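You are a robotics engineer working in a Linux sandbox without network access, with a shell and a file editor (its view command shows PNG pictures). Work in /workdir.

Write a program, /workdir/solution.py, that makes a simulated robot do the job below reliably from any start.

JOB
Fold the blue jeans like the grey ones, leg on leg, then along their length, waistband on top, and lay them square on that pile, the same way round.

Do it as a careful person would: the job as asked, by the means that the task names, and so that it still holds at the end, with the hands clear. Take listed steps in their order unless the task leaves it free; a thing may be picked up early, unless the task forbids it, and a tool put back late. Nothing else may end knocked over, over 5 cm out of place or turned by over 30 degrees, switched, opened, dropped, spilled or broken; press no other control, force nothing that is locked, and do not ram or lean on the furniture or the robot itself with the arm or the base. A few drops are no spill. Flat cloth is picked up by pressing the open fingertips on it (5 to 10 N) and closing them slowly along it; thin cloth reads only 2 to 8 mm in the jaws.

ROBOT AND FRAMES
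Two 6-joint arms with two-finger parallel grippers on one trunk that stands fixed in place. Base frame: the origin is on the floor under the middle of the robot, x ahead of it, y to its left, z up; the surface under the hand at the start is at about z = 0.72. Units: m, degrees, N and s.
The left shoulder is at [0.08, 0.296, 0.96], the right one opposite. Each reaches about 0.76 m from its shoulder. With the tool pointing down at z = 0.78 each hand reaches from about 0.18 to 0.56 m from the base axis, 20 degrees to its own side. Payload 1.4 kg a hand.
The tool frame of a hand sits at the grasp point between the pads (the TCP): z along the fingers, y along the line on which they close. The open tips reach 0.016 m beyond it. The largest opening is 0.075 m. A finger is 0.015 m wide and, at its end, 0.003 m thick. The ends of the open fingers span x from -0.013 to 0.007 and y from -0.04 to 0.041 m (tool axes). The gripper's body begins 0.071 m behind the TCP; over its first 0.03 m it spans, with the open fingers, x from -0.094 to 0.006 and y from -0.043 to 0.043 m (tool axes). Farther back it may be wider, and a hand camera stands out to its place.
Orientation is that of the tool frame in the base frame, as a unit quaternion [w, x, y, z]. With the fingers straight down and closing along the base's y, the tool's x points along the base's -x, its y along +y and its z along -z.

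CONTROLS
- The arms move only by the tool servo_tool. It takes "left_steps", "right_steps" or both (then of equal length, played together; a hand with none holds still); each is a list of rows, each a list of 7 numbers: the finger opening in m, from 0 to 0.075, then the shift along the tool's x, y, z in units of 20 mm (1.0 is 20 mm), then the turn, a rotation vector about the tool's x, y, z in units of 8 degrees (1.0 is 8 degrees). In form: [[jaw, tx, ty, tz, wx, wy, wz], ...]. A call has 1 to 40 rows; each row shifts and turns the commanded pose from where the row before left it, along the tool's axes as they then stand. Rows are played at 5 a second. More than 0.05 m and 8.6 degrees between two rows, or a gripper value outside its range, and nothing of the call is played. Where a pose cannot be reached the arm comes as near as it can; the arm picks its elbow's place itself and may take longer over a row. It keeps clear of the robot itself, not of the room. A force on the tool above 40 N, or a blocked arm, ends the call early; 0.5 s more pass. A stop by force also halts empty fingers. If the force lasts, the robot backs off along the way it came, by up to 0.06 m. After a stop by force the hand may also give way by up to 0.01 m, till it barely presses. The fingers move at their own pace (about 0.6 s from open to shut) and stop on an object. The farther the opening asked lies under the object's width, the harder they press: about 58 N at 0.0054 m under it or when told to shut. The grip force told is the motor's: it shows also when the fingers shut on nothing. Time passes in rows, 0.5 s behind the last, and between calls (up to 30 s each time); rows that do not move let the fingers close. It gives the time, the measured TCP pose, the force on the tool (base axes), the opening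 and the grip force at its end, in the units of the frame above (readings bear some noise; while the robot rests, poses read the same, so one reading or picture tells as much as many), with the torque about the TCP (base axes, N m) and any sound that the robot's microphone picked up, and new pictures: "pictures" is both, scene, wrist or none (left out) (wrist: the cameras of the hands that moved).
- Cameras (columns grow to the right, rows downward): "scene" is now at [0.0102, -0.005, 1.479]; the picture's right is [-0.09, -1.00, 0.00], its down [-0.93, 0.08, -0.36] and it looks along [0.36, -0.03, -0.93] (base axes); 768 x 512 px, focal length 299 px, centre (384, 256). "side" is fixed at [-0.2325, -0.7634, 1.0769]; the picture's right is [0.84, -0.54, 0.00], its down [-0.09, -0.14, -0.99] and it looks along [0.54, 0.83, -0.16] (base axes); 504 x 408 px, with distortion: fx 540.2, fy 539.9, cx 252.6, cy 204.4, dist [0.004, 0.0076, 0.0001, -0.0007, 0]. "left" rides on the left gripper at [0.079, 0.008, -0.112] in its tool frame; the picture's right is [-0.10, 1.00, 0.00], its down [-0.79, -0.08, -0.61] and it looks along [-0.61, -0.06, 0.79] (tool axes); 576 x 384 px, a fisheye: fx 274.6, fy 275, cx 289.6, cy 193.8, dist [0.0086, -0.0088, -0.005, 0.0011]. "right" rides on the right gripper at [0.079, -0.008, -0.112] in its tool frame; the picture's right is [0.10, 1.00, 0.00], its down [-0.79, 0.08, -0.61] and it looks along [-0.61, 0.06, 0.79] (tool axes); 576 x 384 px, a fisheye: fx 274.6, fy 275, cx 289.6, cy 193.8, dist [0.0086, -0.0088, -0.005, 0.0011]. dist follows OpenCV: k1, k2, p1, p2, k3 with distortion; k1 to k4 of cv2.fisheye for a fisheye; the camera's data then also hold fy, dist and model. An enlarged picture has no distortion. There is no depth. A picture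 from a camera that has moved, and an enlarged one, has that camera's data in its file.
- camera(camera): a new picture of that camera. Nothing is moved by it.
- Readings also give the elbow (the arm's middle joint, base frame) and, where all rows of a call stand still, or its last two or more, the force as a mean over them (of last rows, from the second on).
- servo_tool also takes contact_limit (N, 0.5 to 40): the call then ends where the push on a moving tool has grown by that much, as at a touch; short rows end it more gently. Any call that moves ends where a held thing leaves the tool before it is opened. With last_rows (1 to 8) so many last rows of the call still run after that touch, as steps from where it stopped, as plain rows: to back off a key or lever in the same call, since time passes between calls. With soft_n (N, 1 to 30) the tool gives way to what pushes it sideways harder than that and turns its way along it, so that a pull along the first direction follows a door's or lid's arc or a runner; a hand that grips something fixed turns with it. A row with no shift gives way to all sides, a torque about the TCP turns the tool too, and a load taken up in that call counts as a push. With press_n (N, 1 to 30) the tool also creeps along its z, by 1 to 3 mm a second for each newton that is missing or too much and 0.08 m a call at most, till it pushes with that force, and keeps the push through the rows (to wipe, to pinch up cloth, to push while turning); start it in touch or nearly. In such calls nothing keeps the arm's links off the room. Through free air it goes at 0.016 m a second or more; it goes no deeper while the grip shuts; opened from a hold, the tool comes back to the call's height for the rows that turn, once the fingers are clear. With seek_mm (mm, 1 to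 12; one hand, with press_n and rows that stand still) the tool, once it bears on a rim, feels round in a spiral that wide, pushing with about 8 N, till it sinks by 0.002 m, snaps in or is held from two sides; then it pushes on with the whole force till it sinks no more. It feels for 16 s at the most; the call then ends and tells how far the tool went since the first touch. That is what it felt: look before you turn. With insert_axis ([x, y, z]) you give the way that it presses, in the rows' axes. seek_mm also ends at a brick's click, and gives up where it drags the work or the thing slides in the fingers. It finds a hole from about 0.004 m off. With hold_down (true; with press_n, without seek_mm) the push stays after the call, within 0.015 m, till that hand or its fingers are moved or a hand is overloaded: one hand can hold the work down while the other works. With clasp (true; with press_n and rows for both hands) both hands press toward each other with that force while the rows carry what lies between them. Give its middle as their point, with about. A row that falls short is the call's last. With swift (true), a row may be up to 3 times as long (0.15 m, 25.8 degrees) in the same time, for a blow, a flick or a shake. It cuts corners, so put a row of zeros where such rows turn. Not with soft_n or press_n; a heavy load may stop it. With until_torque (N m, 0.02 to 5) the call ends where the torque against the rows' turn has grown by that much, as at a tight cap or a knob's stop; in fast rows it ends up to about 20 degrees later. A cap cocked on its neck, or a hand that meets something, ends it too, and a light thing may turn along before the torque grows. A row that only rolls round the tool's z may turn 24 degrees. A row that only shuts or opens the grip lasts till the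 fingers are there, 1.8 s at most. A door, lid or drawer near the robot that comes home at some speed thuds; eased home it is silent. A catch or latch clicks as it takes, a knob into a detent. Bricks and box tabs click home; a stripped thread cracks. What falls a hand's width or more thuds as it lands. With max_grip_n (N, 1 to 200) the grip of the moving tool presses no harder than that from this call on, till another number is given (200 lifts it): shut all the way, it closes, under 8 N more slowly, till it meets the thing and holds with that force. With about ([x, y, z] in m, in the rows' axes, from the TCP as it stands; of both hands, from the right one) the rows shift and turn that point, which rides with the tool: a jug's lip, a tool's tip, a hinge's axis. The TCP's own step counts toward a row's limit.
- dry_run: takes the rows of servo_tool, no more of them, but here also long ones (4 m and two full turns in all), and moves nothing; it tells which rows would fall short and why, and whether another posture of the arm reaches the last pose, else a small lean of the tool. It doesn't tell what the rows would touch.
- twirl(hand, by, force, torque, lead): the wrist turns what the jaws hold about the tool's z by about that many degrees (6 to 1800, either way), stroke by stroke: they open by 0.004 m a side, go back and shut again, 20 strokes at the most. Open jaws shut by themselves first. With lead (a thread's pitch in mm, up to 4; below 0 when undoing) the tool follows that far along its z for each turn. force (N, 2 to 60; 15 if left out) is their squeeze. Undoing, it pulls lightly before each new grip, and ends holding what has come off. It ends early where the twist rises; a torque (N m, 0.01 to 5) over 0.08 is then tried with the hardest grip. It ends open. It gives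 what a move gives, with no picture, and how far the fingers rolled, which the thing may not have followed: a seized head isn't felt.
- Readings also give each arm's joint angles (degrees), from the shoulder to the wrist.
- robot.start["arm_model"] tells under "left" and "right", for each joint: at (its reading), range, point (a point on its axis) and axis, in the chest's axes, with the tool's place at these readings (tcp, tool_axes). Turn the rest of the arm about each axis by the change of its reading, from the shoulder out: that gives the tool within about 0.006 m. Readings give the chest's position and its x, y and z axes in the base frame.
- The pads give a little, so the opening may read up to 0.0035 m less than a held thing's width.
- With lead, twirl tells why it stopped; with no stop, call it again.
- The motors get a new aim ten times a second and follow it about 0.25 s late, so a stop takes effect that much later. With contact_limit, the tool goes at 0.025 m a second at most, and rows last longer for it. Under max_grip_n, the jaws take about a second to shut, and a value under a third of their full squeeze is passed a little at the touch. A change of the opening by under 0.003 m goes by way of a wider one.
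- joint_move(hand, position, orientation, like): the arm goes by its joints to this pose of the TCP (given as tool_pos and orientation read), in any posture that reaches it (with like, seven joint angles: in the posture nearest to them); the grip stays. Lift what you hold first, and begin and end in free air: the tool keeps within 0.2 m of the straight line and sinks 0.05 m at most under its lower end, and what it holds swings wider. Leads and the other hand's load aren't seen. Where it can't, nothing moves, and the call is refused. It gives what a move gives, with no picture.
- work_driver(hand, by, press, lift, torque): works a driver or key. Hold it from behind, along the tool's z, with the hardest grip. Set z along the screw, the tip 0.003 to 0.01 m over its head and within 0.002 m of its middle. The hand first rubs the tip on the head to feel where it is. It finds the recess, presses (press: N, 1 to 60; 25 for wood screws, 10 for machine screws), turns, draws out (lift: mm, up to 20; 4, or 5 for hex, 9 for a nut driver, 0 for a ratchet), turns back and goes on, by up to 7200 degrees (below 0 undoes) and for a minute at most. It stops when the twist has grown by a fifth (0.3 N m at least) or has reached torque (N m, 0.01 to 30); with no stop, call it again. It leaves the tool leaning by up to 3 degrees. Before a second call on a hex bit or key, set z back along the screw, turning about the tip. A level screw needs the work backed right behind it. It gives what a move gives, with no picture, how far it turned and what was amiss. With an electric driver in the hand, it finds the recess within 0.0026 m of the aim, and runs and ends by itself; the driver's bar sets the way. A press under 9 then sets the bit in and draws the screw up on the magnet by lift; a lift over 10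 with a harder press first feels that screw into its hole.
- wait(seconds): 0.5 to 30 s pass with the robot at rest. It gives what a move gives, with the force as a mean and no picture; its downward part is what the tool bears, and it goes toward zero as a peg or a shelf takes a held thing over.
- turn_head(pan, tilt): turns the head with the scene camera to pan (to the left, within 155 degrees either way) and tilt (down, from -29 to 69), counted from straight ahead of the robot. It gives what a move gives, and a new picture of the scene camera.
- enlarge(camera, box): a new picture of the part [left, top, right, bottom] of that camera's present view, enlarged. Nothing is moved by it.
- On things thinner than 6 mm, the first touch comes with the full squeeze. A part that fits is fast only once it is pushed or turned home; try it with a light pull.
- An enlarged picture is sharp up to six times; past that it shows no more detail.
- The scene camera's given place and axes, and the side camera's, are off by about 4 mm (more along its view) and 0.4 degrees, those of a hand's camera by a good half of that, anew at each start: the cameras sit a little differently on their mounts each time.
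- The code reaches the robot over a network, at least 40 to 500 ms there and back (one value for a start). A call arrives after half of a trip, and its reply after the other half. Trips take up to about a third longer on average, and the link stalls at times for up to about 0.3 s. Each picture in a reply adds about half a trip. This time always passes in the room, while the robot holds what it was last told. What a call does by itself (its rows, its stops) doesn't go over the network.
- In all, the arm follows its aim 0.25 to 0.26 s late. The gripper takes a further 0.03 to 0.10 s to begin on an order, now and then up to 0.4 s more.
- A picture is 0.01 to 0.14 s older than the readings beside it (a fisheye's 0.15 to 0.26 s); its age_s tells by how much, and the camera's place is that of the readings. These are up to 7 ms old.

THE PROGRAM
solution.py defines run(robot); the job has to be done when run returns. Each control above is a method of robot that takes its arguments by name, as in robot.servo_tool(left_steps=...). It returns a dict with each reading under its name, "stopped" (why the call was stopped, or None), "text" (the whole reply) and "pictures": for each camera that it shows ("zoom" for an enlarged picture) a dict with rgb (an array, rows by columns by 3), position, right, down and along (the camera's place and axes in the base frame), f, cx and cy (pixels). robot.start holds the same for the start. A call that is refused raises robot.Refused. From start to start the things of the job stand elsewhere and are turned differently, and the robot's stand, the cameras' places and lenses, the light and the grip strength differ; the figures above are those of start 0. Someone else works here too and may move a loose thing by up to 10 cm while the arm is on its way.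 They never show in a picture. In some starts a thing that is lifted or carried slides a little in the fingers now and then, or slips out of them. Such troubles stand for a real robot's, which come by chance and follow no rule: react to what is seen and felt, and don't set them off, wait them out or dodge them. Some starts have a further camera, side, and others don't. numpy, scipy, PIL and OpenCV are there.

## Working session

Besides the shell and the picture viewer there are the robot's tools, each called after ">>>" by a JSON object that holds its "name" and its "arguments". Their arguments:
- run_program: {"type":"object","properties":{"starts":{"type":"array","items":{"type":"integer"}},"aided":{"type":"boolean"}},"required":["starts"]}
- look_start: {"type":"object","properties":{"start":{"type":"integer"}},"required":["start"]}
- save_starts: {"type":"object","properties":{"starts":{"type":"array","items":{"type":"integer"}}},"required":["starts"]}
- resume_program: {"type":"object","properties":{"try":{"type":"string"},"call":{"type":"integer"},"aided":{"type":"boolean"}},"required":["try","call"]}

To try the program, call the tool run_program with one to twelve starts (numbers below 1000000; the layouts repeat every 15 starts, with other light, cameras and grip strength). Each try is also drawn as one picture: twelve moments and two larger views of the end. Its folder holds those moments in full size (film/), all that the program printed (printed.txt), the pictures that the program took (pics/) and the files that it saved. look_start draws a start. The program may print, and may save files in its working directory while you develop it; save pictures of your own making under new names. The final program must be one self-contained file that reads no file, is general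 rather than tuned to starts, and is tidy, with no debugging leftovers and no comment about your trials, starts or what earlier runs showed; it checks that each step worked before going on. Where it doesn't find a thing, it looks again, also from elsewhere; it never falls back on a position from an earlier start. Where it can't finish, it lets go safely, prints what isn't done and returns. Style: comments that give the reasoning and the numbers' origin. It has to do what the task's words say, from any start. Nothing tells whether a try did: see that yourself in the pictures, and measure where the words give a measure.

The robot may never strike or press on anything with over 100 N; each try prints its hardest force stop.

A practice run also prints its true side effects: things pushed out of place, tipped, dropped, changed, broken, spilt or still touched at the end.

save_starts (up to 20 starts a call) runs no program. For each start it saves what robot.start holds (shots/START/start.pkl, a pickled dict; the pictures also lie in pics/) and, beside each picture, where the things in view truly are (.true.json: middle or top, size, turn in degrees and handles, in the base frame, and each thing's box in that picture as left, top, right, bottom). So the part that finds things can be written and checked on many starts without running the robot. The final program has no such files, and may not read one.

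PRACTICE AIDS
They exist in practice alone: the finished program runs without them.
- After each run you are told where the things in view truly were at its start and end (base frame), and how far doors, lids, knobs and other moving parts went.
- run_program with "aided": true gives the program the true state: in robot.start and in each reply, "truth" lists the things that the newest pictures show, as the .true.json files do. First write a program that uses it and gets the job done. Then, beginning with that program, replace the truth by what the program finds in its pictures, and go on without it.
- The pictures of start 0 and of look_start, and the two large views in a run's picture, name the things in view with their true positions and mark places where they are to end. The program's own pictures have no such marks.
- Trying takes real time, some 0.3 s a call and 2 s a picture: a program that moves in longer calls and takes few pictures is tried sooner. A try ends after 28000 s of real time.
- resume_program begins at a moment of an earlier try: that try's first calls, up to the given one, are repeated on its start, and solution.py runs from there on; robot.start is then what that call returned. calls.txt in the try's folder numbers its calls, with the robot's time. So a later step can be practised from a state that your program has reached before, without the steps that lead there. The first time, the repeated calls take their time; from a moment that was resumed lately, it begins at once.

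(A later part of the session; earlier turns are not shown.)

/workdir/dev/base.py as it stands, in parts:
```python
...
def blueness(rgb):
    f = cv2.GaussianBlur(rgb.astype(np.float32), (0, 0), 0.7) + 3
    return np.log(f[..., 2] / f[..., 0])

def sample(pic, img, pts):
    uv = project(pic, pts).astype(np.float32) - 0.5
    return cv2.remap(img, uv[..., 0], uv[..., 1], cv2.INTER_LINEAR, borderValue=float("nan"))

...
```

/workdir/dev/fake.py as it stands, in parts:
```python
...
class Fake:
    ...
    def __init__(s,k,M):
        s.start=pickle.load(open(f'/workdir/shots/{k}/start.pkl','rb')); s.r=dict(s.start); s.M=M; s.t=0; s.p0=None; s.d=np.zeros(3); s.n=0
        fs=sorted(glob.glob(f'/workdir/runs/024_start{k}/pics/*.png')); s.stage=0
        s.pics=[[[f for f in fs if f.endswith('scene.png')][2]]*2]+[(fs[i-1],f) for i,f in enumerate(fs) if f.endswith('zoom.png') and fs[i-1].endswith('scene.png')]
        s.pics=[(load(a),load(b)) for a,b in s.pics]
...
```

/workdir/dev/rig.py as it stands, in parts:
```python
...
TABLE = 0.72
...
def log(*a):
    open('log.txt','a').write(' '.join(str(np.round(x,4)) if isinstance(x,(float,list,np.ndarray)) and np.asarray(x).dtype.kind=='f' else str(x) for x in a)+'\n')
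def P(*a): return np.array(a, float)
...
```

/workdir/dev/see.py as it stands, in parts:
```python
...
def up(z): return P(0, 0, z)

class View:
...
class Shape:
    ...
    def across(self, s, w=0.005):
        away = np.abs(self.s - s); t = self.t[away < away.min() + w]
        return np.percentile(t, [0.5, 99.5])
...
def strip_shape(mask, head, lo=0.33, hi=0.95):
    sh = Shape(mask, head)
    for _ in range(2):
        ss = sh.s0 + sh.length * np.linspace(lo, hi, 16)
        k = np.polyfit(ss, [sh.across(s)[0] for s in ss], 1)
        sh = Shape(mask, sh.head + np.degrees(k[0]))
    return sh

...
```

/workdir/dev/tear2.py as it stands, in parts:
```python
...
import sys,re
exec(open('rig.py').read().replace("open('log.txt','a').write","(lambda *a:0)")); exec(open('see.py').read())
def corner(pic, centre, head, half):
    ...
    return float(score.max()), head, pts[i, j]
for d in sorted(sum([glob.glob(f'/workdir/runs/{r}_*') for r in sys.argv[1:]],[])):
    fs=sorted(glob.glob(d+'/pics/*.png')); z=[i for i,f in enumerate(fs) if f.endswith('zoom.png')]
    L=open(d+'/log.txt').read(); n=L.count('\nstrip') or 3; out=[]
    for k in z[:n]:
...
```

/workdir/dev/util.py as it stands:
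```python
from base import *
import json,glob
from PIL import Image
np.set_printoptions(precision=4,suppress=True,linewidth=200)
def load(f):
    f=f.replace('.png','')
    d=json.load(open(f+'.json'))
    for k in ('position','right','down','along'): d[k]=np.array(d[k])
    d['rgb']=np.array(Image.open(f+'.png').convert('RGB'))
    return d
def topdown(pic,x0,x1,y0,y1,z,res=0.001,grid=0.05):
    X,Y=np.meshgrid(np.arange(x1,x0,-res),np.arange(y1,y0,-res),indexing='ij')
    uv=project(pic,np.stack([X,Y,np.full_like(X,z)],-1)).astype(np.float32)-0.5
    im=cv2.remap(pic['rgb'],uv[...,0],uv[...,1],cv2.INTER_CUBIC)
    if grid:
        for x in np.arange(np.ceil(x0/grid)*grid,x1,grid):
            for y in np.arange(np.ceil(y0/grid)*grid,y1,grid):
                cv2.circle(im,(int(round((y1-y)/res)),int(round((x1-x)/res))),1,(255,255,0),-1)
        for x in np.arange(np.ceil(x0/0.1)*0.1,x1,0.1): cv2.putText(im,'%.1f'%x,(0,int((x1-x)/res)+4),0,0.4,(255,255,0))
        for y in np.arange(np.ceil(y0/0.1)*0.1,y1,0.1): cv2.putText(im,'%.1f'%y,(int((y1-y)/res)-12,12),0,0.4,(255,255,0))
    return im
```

View /workdir/pics/m.png

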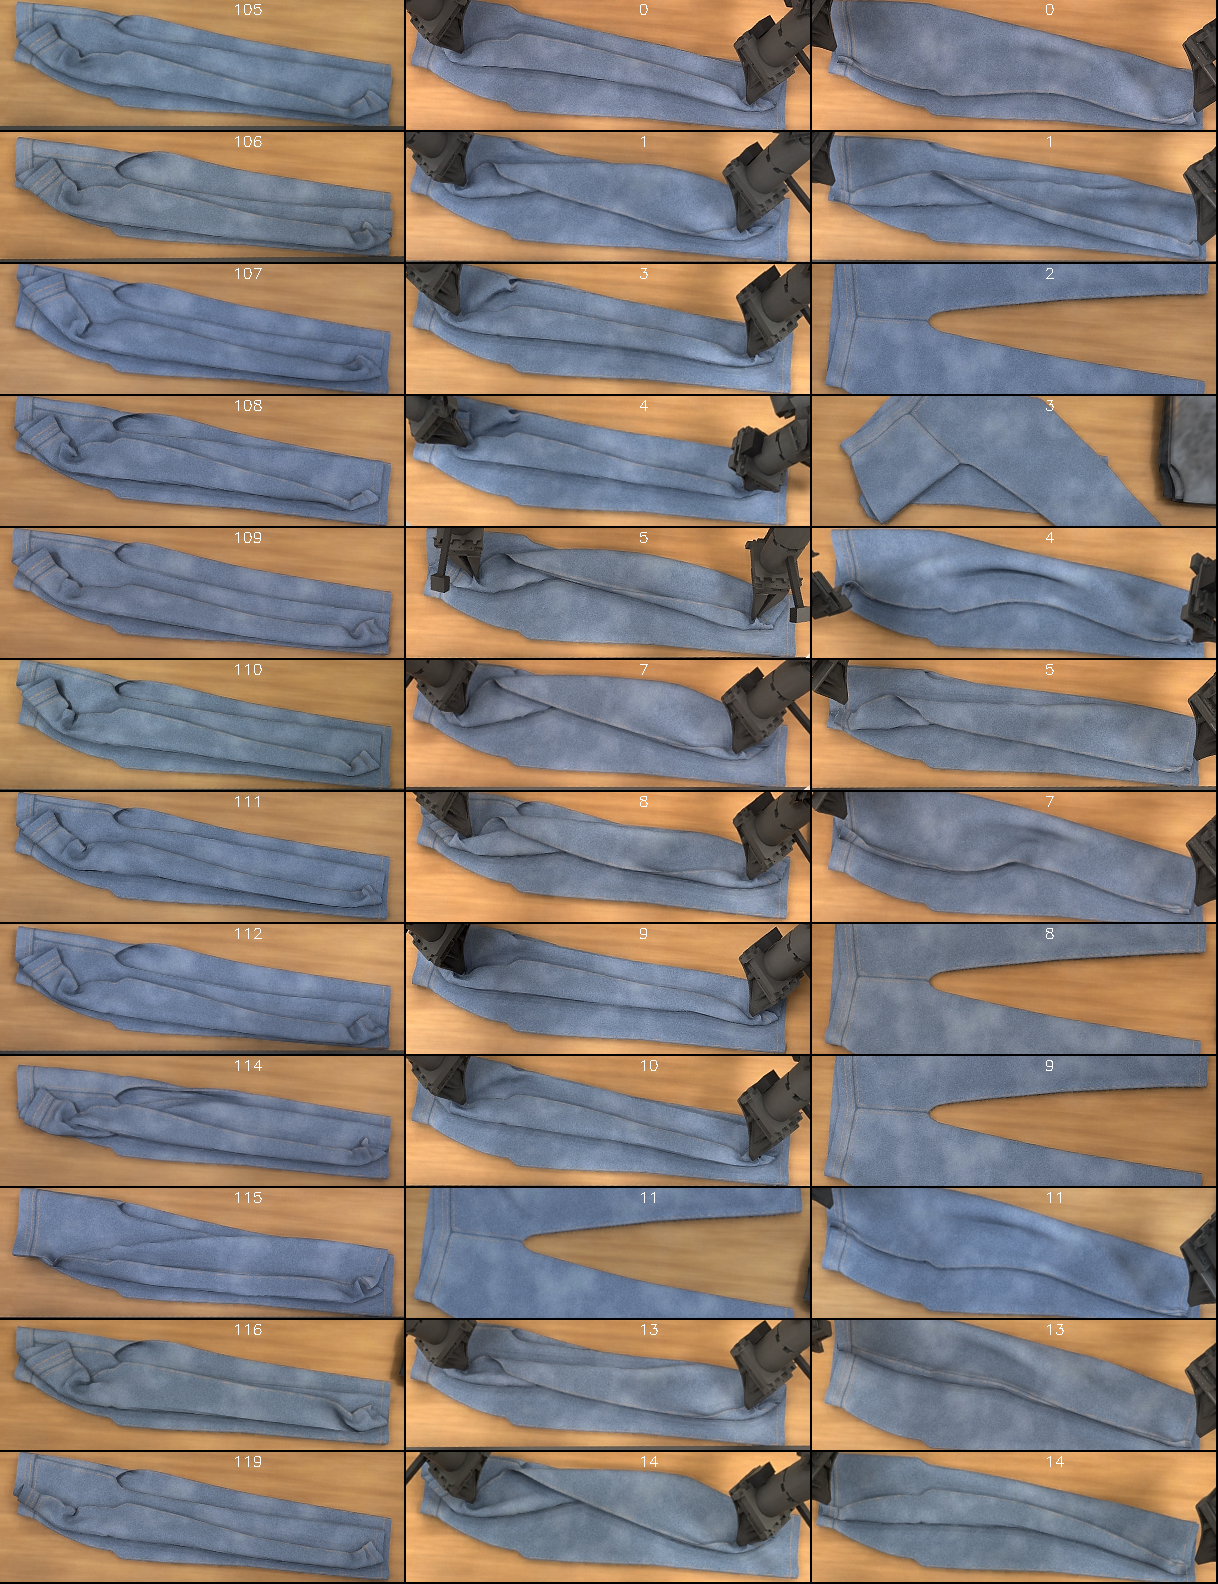

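```bash
cd /workdir/dev; cat > tseam.py <<'E'
from util import *
import sys,re
exec(open('rig.py').read().replace("open('log.txt','a').write","(lambda *a:0)")); exec(open('see.py').read())
ims=[]
for d in sorted(sum([glob.glob(f'/workdir/runs/{r}_*') for r in sys.argv[1:]],[])):
    fs=sorted(glob.glob(d+'/pics/*.png')); z=[i for i,f in enumerate(fs) if f.endswith('zoom.png')]
    n=open(d+'/log.txt').read().count('\nstrip'); k=z[n-1]
    sh=strip_shape(View(load(fs[k-1])).blue,-95); pic=load(fs[k])
    ss=sh.s0+np.arange(0.08,0.66,0.001); tt=np.arange(-0.01,0.15,0.001)
    near=np.polyval(np.polyfit(ss[140::20],[sh.across(s)[0] for s in ss[140::20]],1),ss)
    pts=ss[:,None,None]*sh.S+(near[:,None]+tt)[...,None]*sh.T+up(TABLE+0.012)
    b=np.nan_to_num(sample(pic,blueness(pic['rgb']),pts),nan=-1)
    ground=cv2.medianBlur(np.clip((b+1)*100,0,255).astype(np.uint8),15)/100-1
    warm=np.clip(ground-b,0,0.2)*(ground>0.05)
    warm=cv2.blur(warm,(1,15))
    a=np.clip(warm.T[::-1]*2500,0,255).astype(np.uint8); a=np.dstack([a]*3)
    for t in (0.04,0.105): a[149-int(t*1000),::8]=(255,0,0)
    a=cv2.resize(a,None,fx=0.75,fy=0.75,interpolation=cv2.INTER_AREA); cv2.putText(a,d[-3:],(200,12),0,0.45,(255,255,0),1); ims.append(np.pad(a,((0,2),(0,2),(0,0)),constant_values=90))
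while len(ims)%3: ims.append(ims[0]*0)
n=len(ims)//3
Image.fromarray(np.hstack([np.vstack(ims[i*n:i*n+n]) for i in range(3)])).save('/workdir/pics/m.png')
E
python3 tseam.py 032 034 035
```

```text
(no output)
```

View /workdir/pics/m.png

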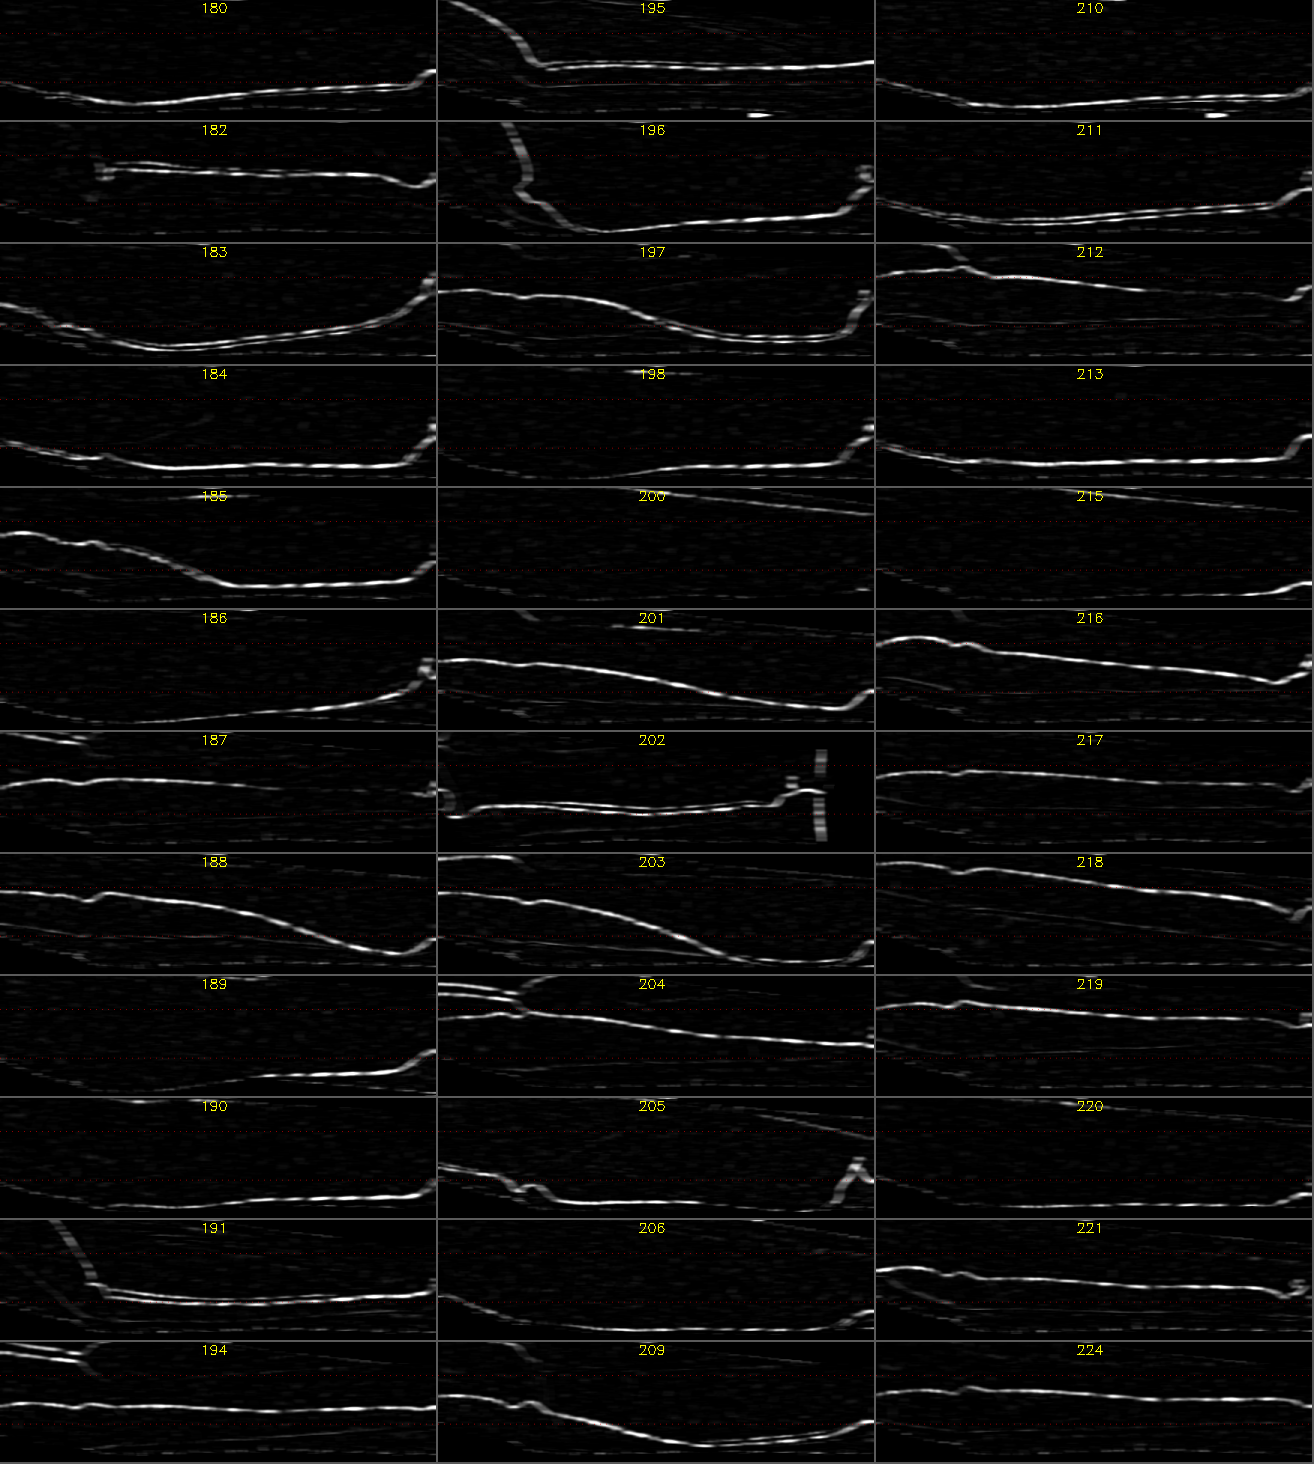

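```bash
cd /workdir/dev; cat base.py rig.py
```

```text
import time
import numpy as np
import cv2
from scipy.spatial.transform import Rotation as Rot, Slerp
from scipy.optimize import least_squares

HANDS = ("left", "right")
DOWN = np.diag([-1.0, 1.0, -1.0])

def rot_of(q):
    return Rot.from_quat([q[1], q[2], q[3], q[0]]).as_matrix()

def rz(deg):
    return Rot.from_euler("z", deg, degrees=True).as_matrix()

def tool_axes(yaw=0.0, lean=0.0, toward=0.0):
    """down, turned by yaw about the vertical, then tips leaned by `lean` toward heading `toward`."""
    a = np.radians(toward)
    axis = np.array([np.sin(a), -np.cos(a), 0.0])
    return Rot.from_rotvec(axis * np.radians(lean)).as_matrix() @ rz(yaw) @ DOWN

def bearing(v): return np.degrees(np.arctan2(v[1], v[0]))

def split(R, near):
    """yaw (the one within half a turn of near) and lean (a rotation vector) of the tool"""
    axis = np.cross([0, 0, -1.0], R[:, 2]); size = np.linalg.norm(axis)
    lean = axis * np.arctan2(size, -R[2, 2]) / max(size, 1e-9)
    yaw = bearing((Rot.from_rotvec(-lean).as_matrix() @ R @ DOWN)[:, 0])
    return near + (yaw - near + 180) % 360 - 180, lean

class Arm:
    def __init__(self, start, hand):
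        m = start["arm_model"][hand]
        self.use = [0, 1, 3, 4, 5, 6]
        c = np.array(start["chest position"]); A = np.array(start["chest axes"]).T
        self.at = np.array(m["at"])[self.use]
        self.range = np.array(m["range"])[self.use]
        self.point = np.array(m["point"])[self.use] @ A.T + c
        self.axis = np.array(m["axis"])[self.use] @ A.T
        self.axis /= np.linalg.norm(self.axis, axis=1)[:, None]
        self.tcp = A @ np.array(m["tcp"]) + c
        self.axes = Rot.from_matrix(A @ np.array(m["tool_axes"]).T).as_matrix()
    def fk(self, q, full=False):
        Rs = Rot.from_rotvec(self.axis * np.radians(q - self.at)[:, None]).as_matrix()
        R = np.eye(3); t = np.zeros(3); pts = []; axs = []
        for Ri, p, a in zip(Rs, self.point, self.axis):
            pts.append(R @ p + t); axs.append(R @ a)
            t = t + R @ (p - Ri @ p); R = R @ Ri
        if full:
            return R @ self.tcp + t, R @ self.axes, np.array(pts), np.array(axs)
        return R @ self.tcp + t, R @ self.axes
    def azimuth(self, p):
        return bearing(p - self.point[0])
    def ik(self, p, R, q0=None, elbow=42.0):
        lo, hi = self.range[:, 0] + 4, self.range[:, 1] - 4
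        lo[2] = elbow
        if q0 is None:
            az = self.azimuth(p)
            q0 = [az * self.axis[0, 2], 30, 90, 50, 90, (split(R, az)[0] - az) * -self.axis[0, 2]]
            lo[5], hi[5] = -270, 270
        q = np.array(q0, float)
        q = np.clip(q, lo, hi); w = 0.03
        for _ in range(60):
            pp, RR, pts, axs = self.fk(q, True)
            e = np.r_[p - pp - TIP * RR[:, 2], w * Rot.from_matrix(R @ RR.T).as_rotvec()]
            J = np.r_[np.cross(axs, pp + TIP * RR[:, 2] - pts).T, w * axs.T]
            free = np.ones(6, bool)
            for _ in range(4):
                Jf = J * free
                dq = np.degrees(np.linalg.solve(Jf.T @ Jf + 1e-5 * np.eye(6), Jf.T @ e))
                stuck = ((q <= lo) & (dq < 0)) | ((q >= hi) & (dq > 0))
                if not stuck.any(): break
                free &= ~stuck
            q = np.clip(q + dq * min(1, 15 / (np.abs(dq).max() + 1e-9)), lo, hi)
            if np.abs(dq).max() < 0.01: break
        return q, np.linalg.norm(e[:3]), np.degrees(np.linalg.norm(e[3:]) / w)

def project(pic, pts):
    d = np.asarray(pts, float) - pic["position"]
    x, y, z = d @ np.asarray(pic["right"]), d @ np.asarray(pic["down"]), d @ np.asarray(pic["along"])
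    fx, fy = pic["f"], pic.get("fy", pic["f"])
    if pic.get("model") == "fisheye":
        r = np.hypot(x, y) + 1e-12
        th = np.arctan2(r, z); k = pic["dist"]
        s = th * (1 + k[0] * th**2 + k[1] * th**4 + k[2] * th**6 + k[3] * th**8) / r
    else:
        s = 1 / np.maximum(z, 1e-6)
    return np.stack([pic["cx"] + fx * x * s, pic["cy"] + fy * y * s], -1)

def blueness(rgb):
    f = cv2.GaussianBlur(rgb.astype(np.float32), (0, 0), 0.7) + 3
    return np.log(f[..., 2] / f[..., 0])

def sample(pic, img, pts):
    uv = project(pic, pts).astype(np.float32) - 0.5
    return cv2.remap(img, uv[..., 0], uv[..., 1], cv2.INTER_LINEAR, borderValue=float("nan"))

def edge_ahead(pic, tip, out, half=0.01, span=0.06):
    u = np.arange(-span, span, 0.0005); v = np.linspace(-half, half, 9)
    side = np.cross([0, 0, 1.0], out)
    b = sample(pic, blueness(pic["rgb"]), tip + u[:, None, None] * out + v[None, :, None] * side)
    b = np.nanmedian(b, 1)
    wood = b < -0.3
    cost = np.cumsum(wood) + (np.sum(~wood) - np.cumsum(~wood))
    return u[np.argmin(cost)]

np.set_printoptions(precision=4, suppress=True, linewidth=200)
TABLE = 0.72
TIP = 0.016
LAG = np.array([0.35, 1.35, 1.0, 1.2, 0.6, 1.0])
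STIFF = np.array([80.0, 80, 80, 20, 10, 10])
SIDE = {'left': 1, 'right': -1}
def log(*a):
    open('log.txt','a').write(' '.join(str(np.round(x,4)) if isinstance(x,(float,list,np.ndarray)) and np.asarray(x).dtype.kind=='f' else str(x) for x in a)+'\n')
def P(*a): return np.array(a, float)
def angle_between(A, B):
    return np.degrees(Rot.from_matrix(A.T @ B).magnitude())
def blend(a, b, t):
    return (a[0] + (b[0] - a[0]) * t, Rot.from_rotvec(Rot.from_matrix(b[1] @ a[1].T).as_rotvec() * t).as_matrix() @ a[1])

class Hand:
    def __init__(self, start, name):
        self.name = name
        self.arm = Arm(start, name)
        self.sent = (np.array(start[name + "_tool_pos"]), rot_of(start[name + "_orientation"]))
        self.q = np.array(start[name + "_joint angles"])[self.arm.use]
        self.aim = (self.sent[0] + TIP * self.sent[1][:, 2], self.sent[1])
        self.slack = np.zeros(6)
        self.push = np.zeros(3)
        w = start[name + "_gripper_width"]
        self.jaw = 0.0 if start[name + "_grip_force"] > 10 else min(w, 0.075)
    def command(self, pose):
        q, miss, bent = self.arm.ik(pose[0], pose[1], self.q)
        if miss > 0.005 and miss > getattr(self,'worst',0)+0.005: self.worst=miss; log('   !! ik miss', self.name, pose[0], round(miss, 4), q.round(0))
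        self.slack = np.clip(self.slack + np.clip((q - self.q) / 0.3, -1, 1), -1, 1)
        self.q, self.aim = q, pose
        p, R, pts, axs = self.arm.fk(q, True)
        load = np.degrees(np.cross(axs, pose[0] - pts) @ self.push / STIFF)
        qc = np.clip(q + LAG * self.slack + load, self.arm.range[:, 0] + 1, self.arm.range[:, 1] - 1)
        return self.arm.fk(qc)
    def row(self, pose):
        (p0, R0), self.sent = self.sent, pose
        return [float(self.jaw), *(R0.T @ (pose[0] - p0) / 0.02).tolist(), *(np.degrees(Rot.from_matrix(R0.T @ pose[1]).as_rotvec()) / 8).tolist()]

class Rig:
    def __init__(self, robot):
        self.robot = robot
        self.last = robot.start
        self.parked = set()
        self.hand = {h: Hand(robot.start, h) for h in HANDS}
    def tip(self, h):
        R = rot_of(self.last[h + "_orientation"])
        return np.array(self.last[h + "_tool_pos"]) + TIP * R[:, 2], R
    def report(self, tag, hands=HANDS):
        r = self.last
        for h in hands:
            p, R = self.tip(h); a = self.hand[h].aim
            log('%-6s t=%.1f %s'%(tag,r['time'],h[0].upper()), p.round(3), 'err', ((p - a[0])*1000).round(0), np.degrees(Rot.from_matrix(R @ a[1].T).as_rotvec()).round(0), 'F', r[h + '_force'], 'w', r[h + '_gripper_width'], r['stopped'] or '')
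    def play(self, paths, jaws=None, pushes=None, tag='', **opts):
        rows = {h: [] for h in paths}
        for k in range(len(next(iter(paths.values())))):
            goal = {}
            for h in paths:
                hand = self.hand[h]
                if jaws and h in jaws: hand.jaw = jaws[h][k]
                if pushes and h in pushes: hand.push = pushes[h][k]
                goal[h] = (hand.sent, hand.command(paths[h][k]))
            n = int(np.ceil(max(max(np.linalg.norm(a[0] - b[0]) / 0.048, angle_between(a[1], b[1]) / 8.3, 1) for a, b in goal.values())))
            for h, (a, b) in goal.items():
                rows[h] += [self.hand[h].row(blend(a, b, (i + 1) / n)) for i in range(n)]
        n = len(next(iter(rows.values())))
        for i in range(0, n, 40):
            self.last = self.robot.servo_tool(**{h + "_steps": r[i:i + 40] for h, r in rows.items()}, **opts)
            extra=[l for l in self.last['text'].split('\n') if l and not l.startswith(('left_','right_','time','chest','head','left joints','right joints','stops so far'))]
            if extra: log('   TEXT', str(extra)[:230])
            if self.last["stopped"] or "out of reach" in self.last["text"]:
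                for h in paths:
                    hand = self.hand[h]
                    if not self.last["stopped"] and h + " hand out of reach" not in self.last["text"]: continue
                    hand.aim = self.tip(h)
                    hand.sent = (np.array(self.last[h + "_tool_pos"]), hand.aim[1])
                    hand.q = np.array(self.last[h + "_joint angles"])[hand.arm.use]
                    hand.slack = np.zeros(6); hand.push = np.zeros(3)
                break
        if tag: self.report(tag, paths)
        return self.last
    def go(self, step=0.035, turn=6.5, jaw=None, tag='go', rest=0, opts={}, **ways):
        ways = {h: [self.hand[h].aim] + (w if isinstance(w, list) else [w]) for h, w in ways.items()}
        m = len(next(iter(ways.values())))
        paths = {h: [] for h in ways}
        ways = {h: [(p, *split(R, self.hand[h].arm.azimuth(p))) for p, R in w] for h, w in ways.items()}
        for k in range(1, m):
            change = {h: [b - a for a, b in zip(w[k - 1], w[k])] for h, w in ways.items()}
            n = max(max(np.linalg.norm(shift) / step, np.hypot(yaw, np.degrees(np.linalg.norm(lean))) / turn) for shift, yaw, lean in change.values())
            n = max(1, int(np.ceil(n - 1e-6)))
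            for h, w in ways.items():
                for i in range(1, n + 1):
                    p, yaw, lean = (a + d * i / n for a, d in zip(w[k - 1], change[h]))
                    paths[h].append((p, Rot.from_rotvec(lean).as_matrix() @ tool_axes(yaw)))
        for h in ways:
            paths[h] += paths[h][-1:] * rest
            self.hand[h].push = np.zeros(3)
            if jaw is not None: self.hand[h].jaw = jaw
        return self.play(paths, tag=tag, **opts)
    def still(self, hands, jaws, force=None, tag='still', **opts):
        pushes = None if force is None else {h: [P(0, 0, -f) for f in np.broadcast_to(force, len(jaws))] for h in hands}
        return self.play({h: [self.hand[h].aim] * len(jaws) for h in hands}, {h: jaws for h in hands}, pushes, tag=tag, **opts)
    def close(self, hands, speed=0.004, to=0.0, tag='close', **opts):
        j0 = max(self.hand[h].jaw for h in hands)
        n = int(np.ceil(abs(j0 - to) / speed))
        jaws = {h: list(np.linspace(self.hand[h].jaw, to, n + 1)[1:]) + [to] * 2 for h in hands}
        paths = {h: [(self.hand[h].aim[0] + P(0, 0, -0.0003 * (k % 2 == 0)), self.hand[h].aim[1]) for k in range(n + 2)] for h in hands}
        return self.play(paths, jaws, tag=tag, **opts)
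    def zoom(self, x0, x1, y0, y1, z=0.74):
        pic = self.scene
        uv = project(pic, [[x, y, z] for x in (x0, x1) for y in (y0, y1)])
        b = [int(v) for v in (*np.maximum(uv.min(0),0), *np.minimum(uv.max(0),[767,511]))]
        return self.robot.enlarge(camera='scene', box=b)['pictures']['zoom']
    def park(self, hands=HANDS):
        hands = [h for h in hands if h not in self.parked]
        if hands: self.go(tag='', **{h: [(P(0.33,0.45*SIDE[h],0.95), tool_axes(30*SIDE[h])), (P(0.10, 0.58 * SIDE[h], 0.97), tool_axes(75 * SIDE[h]))] for h in hands})
        self.parked |= set(hands)
    def unpark(self, hands=HANDS):
        hands = [h for h in hands if h in self.parked]
        if hands: self.go(tag='', **{h: (P(0.33,0.45*SIDE[h],0.95), tool_axes(30*SIDE[h])) for h in hands})
        self.parked -= set(hands)
```

```bash
cd /workdir/dev; cat see.py
```

```text
RES = 0.002
GX, GY = np.meshgrid(np.arange(0.10, 0.90, RES), np.arange(-1.0, 0.8, RES), indexing="ij")
def disc(r): return cv2.getStructuringElement(cv2.MORPH_ELLIPSE, (2 * int(round(r / RES)) + 1,) * 2)
def opened(m, r): return cv2.morphologyEx(m.astype(np.uint8), cv2.MORPH_OPEN, disc(r)) > 0
def grown(m, r): return cv2.dilate(m.astype(np.uint8), disc(r)) > 0
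def largest(m):
    n, lab, st, _ = cv2.connectedComponentsWithStats(m.astype(np.uint8), connectivity=4)
    return lab == 1 + np.argmax(st[1:, 4]) if n > 1 else np.zeros_like(m)
def heading(deg): return P(np.cos(np.radians(deg)), np.sin(np.radians(deg)), 0)
def up(z): return P(0, 0, z)

class View:
    def __init__(self, pic, z=TABLE + 0.008):
        self.pic, self.z = pic, z
        pts = np.stack([GX, GY, np.full_like(GX, z)], -1)
        self.b = sample(pic, blueness(pic["rgb"]), pts)
        self.wood = np.median(self.b[self.b < -0.45])
        core = largest(opened(self.b > self.wood + 0.87, 0.006))
        self.level = np.median(self.b[core])
        self.blue = largest(opened(grown(core, 0.008) & (self.b > (self.wood + self.level) / 2), 0.002))

class Shape:
    def __init__(self, mask, head):
        self.head = head
        self.S, self.T = heading(head), heading(head + 90)
        p = np.stack([GX[mask], GY[mask], 0 * GX[mask]], -1)
        self.s, self.t = p @ self.S, p @ self.T
        self.s0, self.s1 = np.percentile(self.s, [0.15, 99.85])
        self.length = self.s1 - self.s0
        self.area = len(p) * RES ** 2
    def at(self, s, t, z=0.0): return s * self.S + t * self.T + up(TABLE + z)
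    def across(self, s, w=0.005):
        away = np.abs(self.s - s); t = self.t[away < away.min() + w]
        return np.percentile(t, [0.5, 99.5])
    def along(self, t, w=0.008):
        away = np.abs(self.t - t); s = self.s[away < away.min() + w]
        return np.percentile(s, [0.2, 99.8])

def flat_shape(mask):
    p = np.stack([GX[mask], GY[mask]], -1)
    w, v = np.linalg.eigh(np.cov(p.T)); a = v[:, 1] * -np.sign(v[1, 1])
    sh = Shape(mask, np.degrees(np.arctan2(a[1], a[0])))
    for _ in range(2):
        ss = sh.s0 + sh.length * np.linspace(0.04, 0.96, 20)
        k = np.polyfit(ss, [sh.across(s).mean() for s in ss], 1)
        sh = Shape(mask, sh.head + np.degrees(k[0]))
    sh.mid = np.median([sh.across(s).mean() for s in sh.s0 + sh.length * np.linspace(0.04, 0.96, 20)])
    return sh

def strip_shape(mask, head, lo=0.33, hi=0.95):
    sh = Shape(mask, head)
    for _ in range(2):
        ss = sh.s0 + sh.length * np.linspace(lo, hi, 16)
        k = np.polyfit(ss, [sh.across(s)[0] for s in ss], 1)
        sh = Shape(mask, sh.head + np.degrees(k[0]))
    return sh

def find_pile(pic, blue, wood, height=0.054):
    top = TABLE + height
    pts = np.stack([GX, GY, np.full_like(GX, top)], -1)
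    f = cv2.GaussianBlur(pic["rgb"].astype(np.float32), (0, 0), 0.7) + 3
    b = sample(pic, np.log(f[..., 2] / f[..., 0]), pts)
    green = sample(pic, np.log(f[..., 1] ** 2 / f[..., 0] / f[..., 2]), pts)
    isw = b < wood + 0.3
    grey = (b > wood + 0.4) & (green < np.median(green[isw]) + 0.12)
    cam = np.asarray(pic["position"]); k = (top - cam[2]) / (TABLE - cam[2])
    n, lab, st, _ = cv2.connectedComponentsWithStats(opened(grey, 0.008).astype(np.uint8), connectivity=4)
    best = None
    for i in range(1, n):
        m = lab == i
        if not 0.025 < st[i, 4] * RES ** 2 < 0.09 or np.median(b[m]) > wood + 0.87: continue
        ring = grown(m, 0.014) & ~grown(m, 0.004)
        score = isw[ring].mean()
        if score > 0.5 and (best is None or score > best[0]): best = score, m
    if best is None: return None
    m = best[1]
    # top face: the points whose foot also falls within the silhouette
    u = ((cam[0] + (GX - cam[0]) * k - GX[0, 0]) / RES).astype(np.float32); v = ((cam[1] + (GY - cam[1]) * k - GY[0, 0]) / RES).astype(np.float32)
    face = m & (cv2.remap(m.astype(np.uint8), v, u, cv2.INTER_NEAREST) > 0)
    return m, face, b

def stitch_map(pic, centre, half):
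    u = np.arange(-half, half, 0.001)
    pts = centre + u[:, None, None] * P(1, 0, 0) + u[None, :, None] * P(0, 1, 0)
    b = np.nan_to_num(sample(pic, blueness(pic["rgb"]), pts), nan=-1)
    ground = cv2.medianBlur(np.clip((b + 1) * 100, 0, 255).astype(np.uint8), 15) / 100 - 1
    return pts, np.clip(ground - b, 0, 0.2).astype(np.float32) * (ground > 0.05).astype(np.float32)

def waistband(pic, centre, half):
    """points on the middle one of three parallel stitched lines, and the lines' heading at each"""
    pts, warm = stitch_map(pic, centre, half)
    n = len(warm); best = np.zeros_like(warm); way = np.zeros_like(warm)
    for angle in range(0, 180, 10):
        M = cv2.getRotationMatrix2D((n / 2 - 0.5, n / 2 - 0.5), -angle, 1)
        line = cv2.blur(cv2.warpAffine(warm, M, (n, n)), (1, 15))
        loose = cv2.dilate(line, np.ones((1, 5))); calm = cv2.erode(line, np.ones((1, 3)))
        side = lambda sign: np.max([np.minimum(line, np.roll(loose, sign * d, 1)) - np.roll(calm, sign * (d // 2), 1) for d in (10, 13)], axis=0)
        three = cv2.erode(np.minimum(side(1), side(-1)), np.ones((5, 1)))
        three = cv2.warpAffine(three, M, (n, n), flags=cv2.WARP_INVERSE_MAP | cv2.INTER_LINEAR)
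        way[three > best] = -angle; best = np.maximum(best, three)
    return pts, best, way

def dog_ear(pic, centre, half, sh):
    """the free end of a waistband that runs along the jeans rather than across them, and the heading toward it"""
    pts, best, way = waistband(pic, centre, half)
    m = (best > 0.03) & (np.abs(np.cos(np.radians(way - sh.head))) > 0.6)
    if m.sum() < 60: return None
    p, w, a = pts[m], best[m], way[m]
    lines = []
    for k in np.argsort(-w)[:400:4]:
        for turn in (-5, 0, 5):
            u = heading(a[k] + turn); u *= np.sign(u @ sh.S)
            along, off = (p - p[k]) @ u, (p - p[k]) @ np.cross(up(1), u)
            on = (np.abs(off) < 0.004 + 0.06 * np.abs(along)) & (np.abs(np.cos(np.radians(a - a[k]))) > 0.92)
            marks = np.unique(np.round(along[on], 3)); gaps = np.nonzero(np.diff(marks) > 0.009)[0]
            lo = max([marks[i + 1] for i in gaps if marks[i + 1] <= 0], default=marks[0]); hi = min([marks[i] for i in gaps if marks[i] >= 0], default=marks[-1])
            on &= (along > lo - 0.001) & (along < hi + 0.001)
            lines.append((w[on].sum(), hi - lo, on, u))
    score, length, on, u = max(lines, key=lambda l: l[0])
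    log('  band', score, length)
    if length < 0.025 or score < 6: return None
    p = p[on]; p = p[p @ u > (p @ u).max() - 0.05]
    way = np.linalg.svd(p - p.mean(0), full_matrices=False)[2][0]; way *= np.sign(way @ u)
    return p.mean(0) + way * (np.percentile((p - p.mean(0)) @ way, 99) + 0.004), bearing(way)

def ear_corner(pic, centre, heads, half):
    """the corner of blue against wood that points along one of `heads` and to its left, and that heading"""
    def share(m, u0, u1, v0, v1):
        k = np.zeros((61, 61), np.float32); k[30 + u0:30 + u1, 30 + v0:30 + v1] = 1
        return cv2.filter2D(m, -1, k / k.sum(), borderType=cv2.BORDER_CONSTANT)
    a = np.arange(-half, half, 0.001); image = blueness(pic["rgb"]); found = []
    for head in heads:
        pts = centre + a[:, None, None] * heading(head) + a[None, :, None] * heading(head + 90)
        b = sample(pic, image, pts)
        wood, blue = (b < -0.3).astype(np.float32), (b > -0.3).astype(np.float32)
        score = share(blue, -30, 0, -8, 0) + share(wood, -30, 0, 0, 6) + share(wood, 0, 10, -14, 6)
        found.append((score.max(), pts[np.unravel_index(np.argmax(score), score.shape)], head))
    score, tip, head = max(found, key=lambda f: f[0])
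    log('  corner score', float(score))
    return (tip, head) if score > 2.79 else None
```

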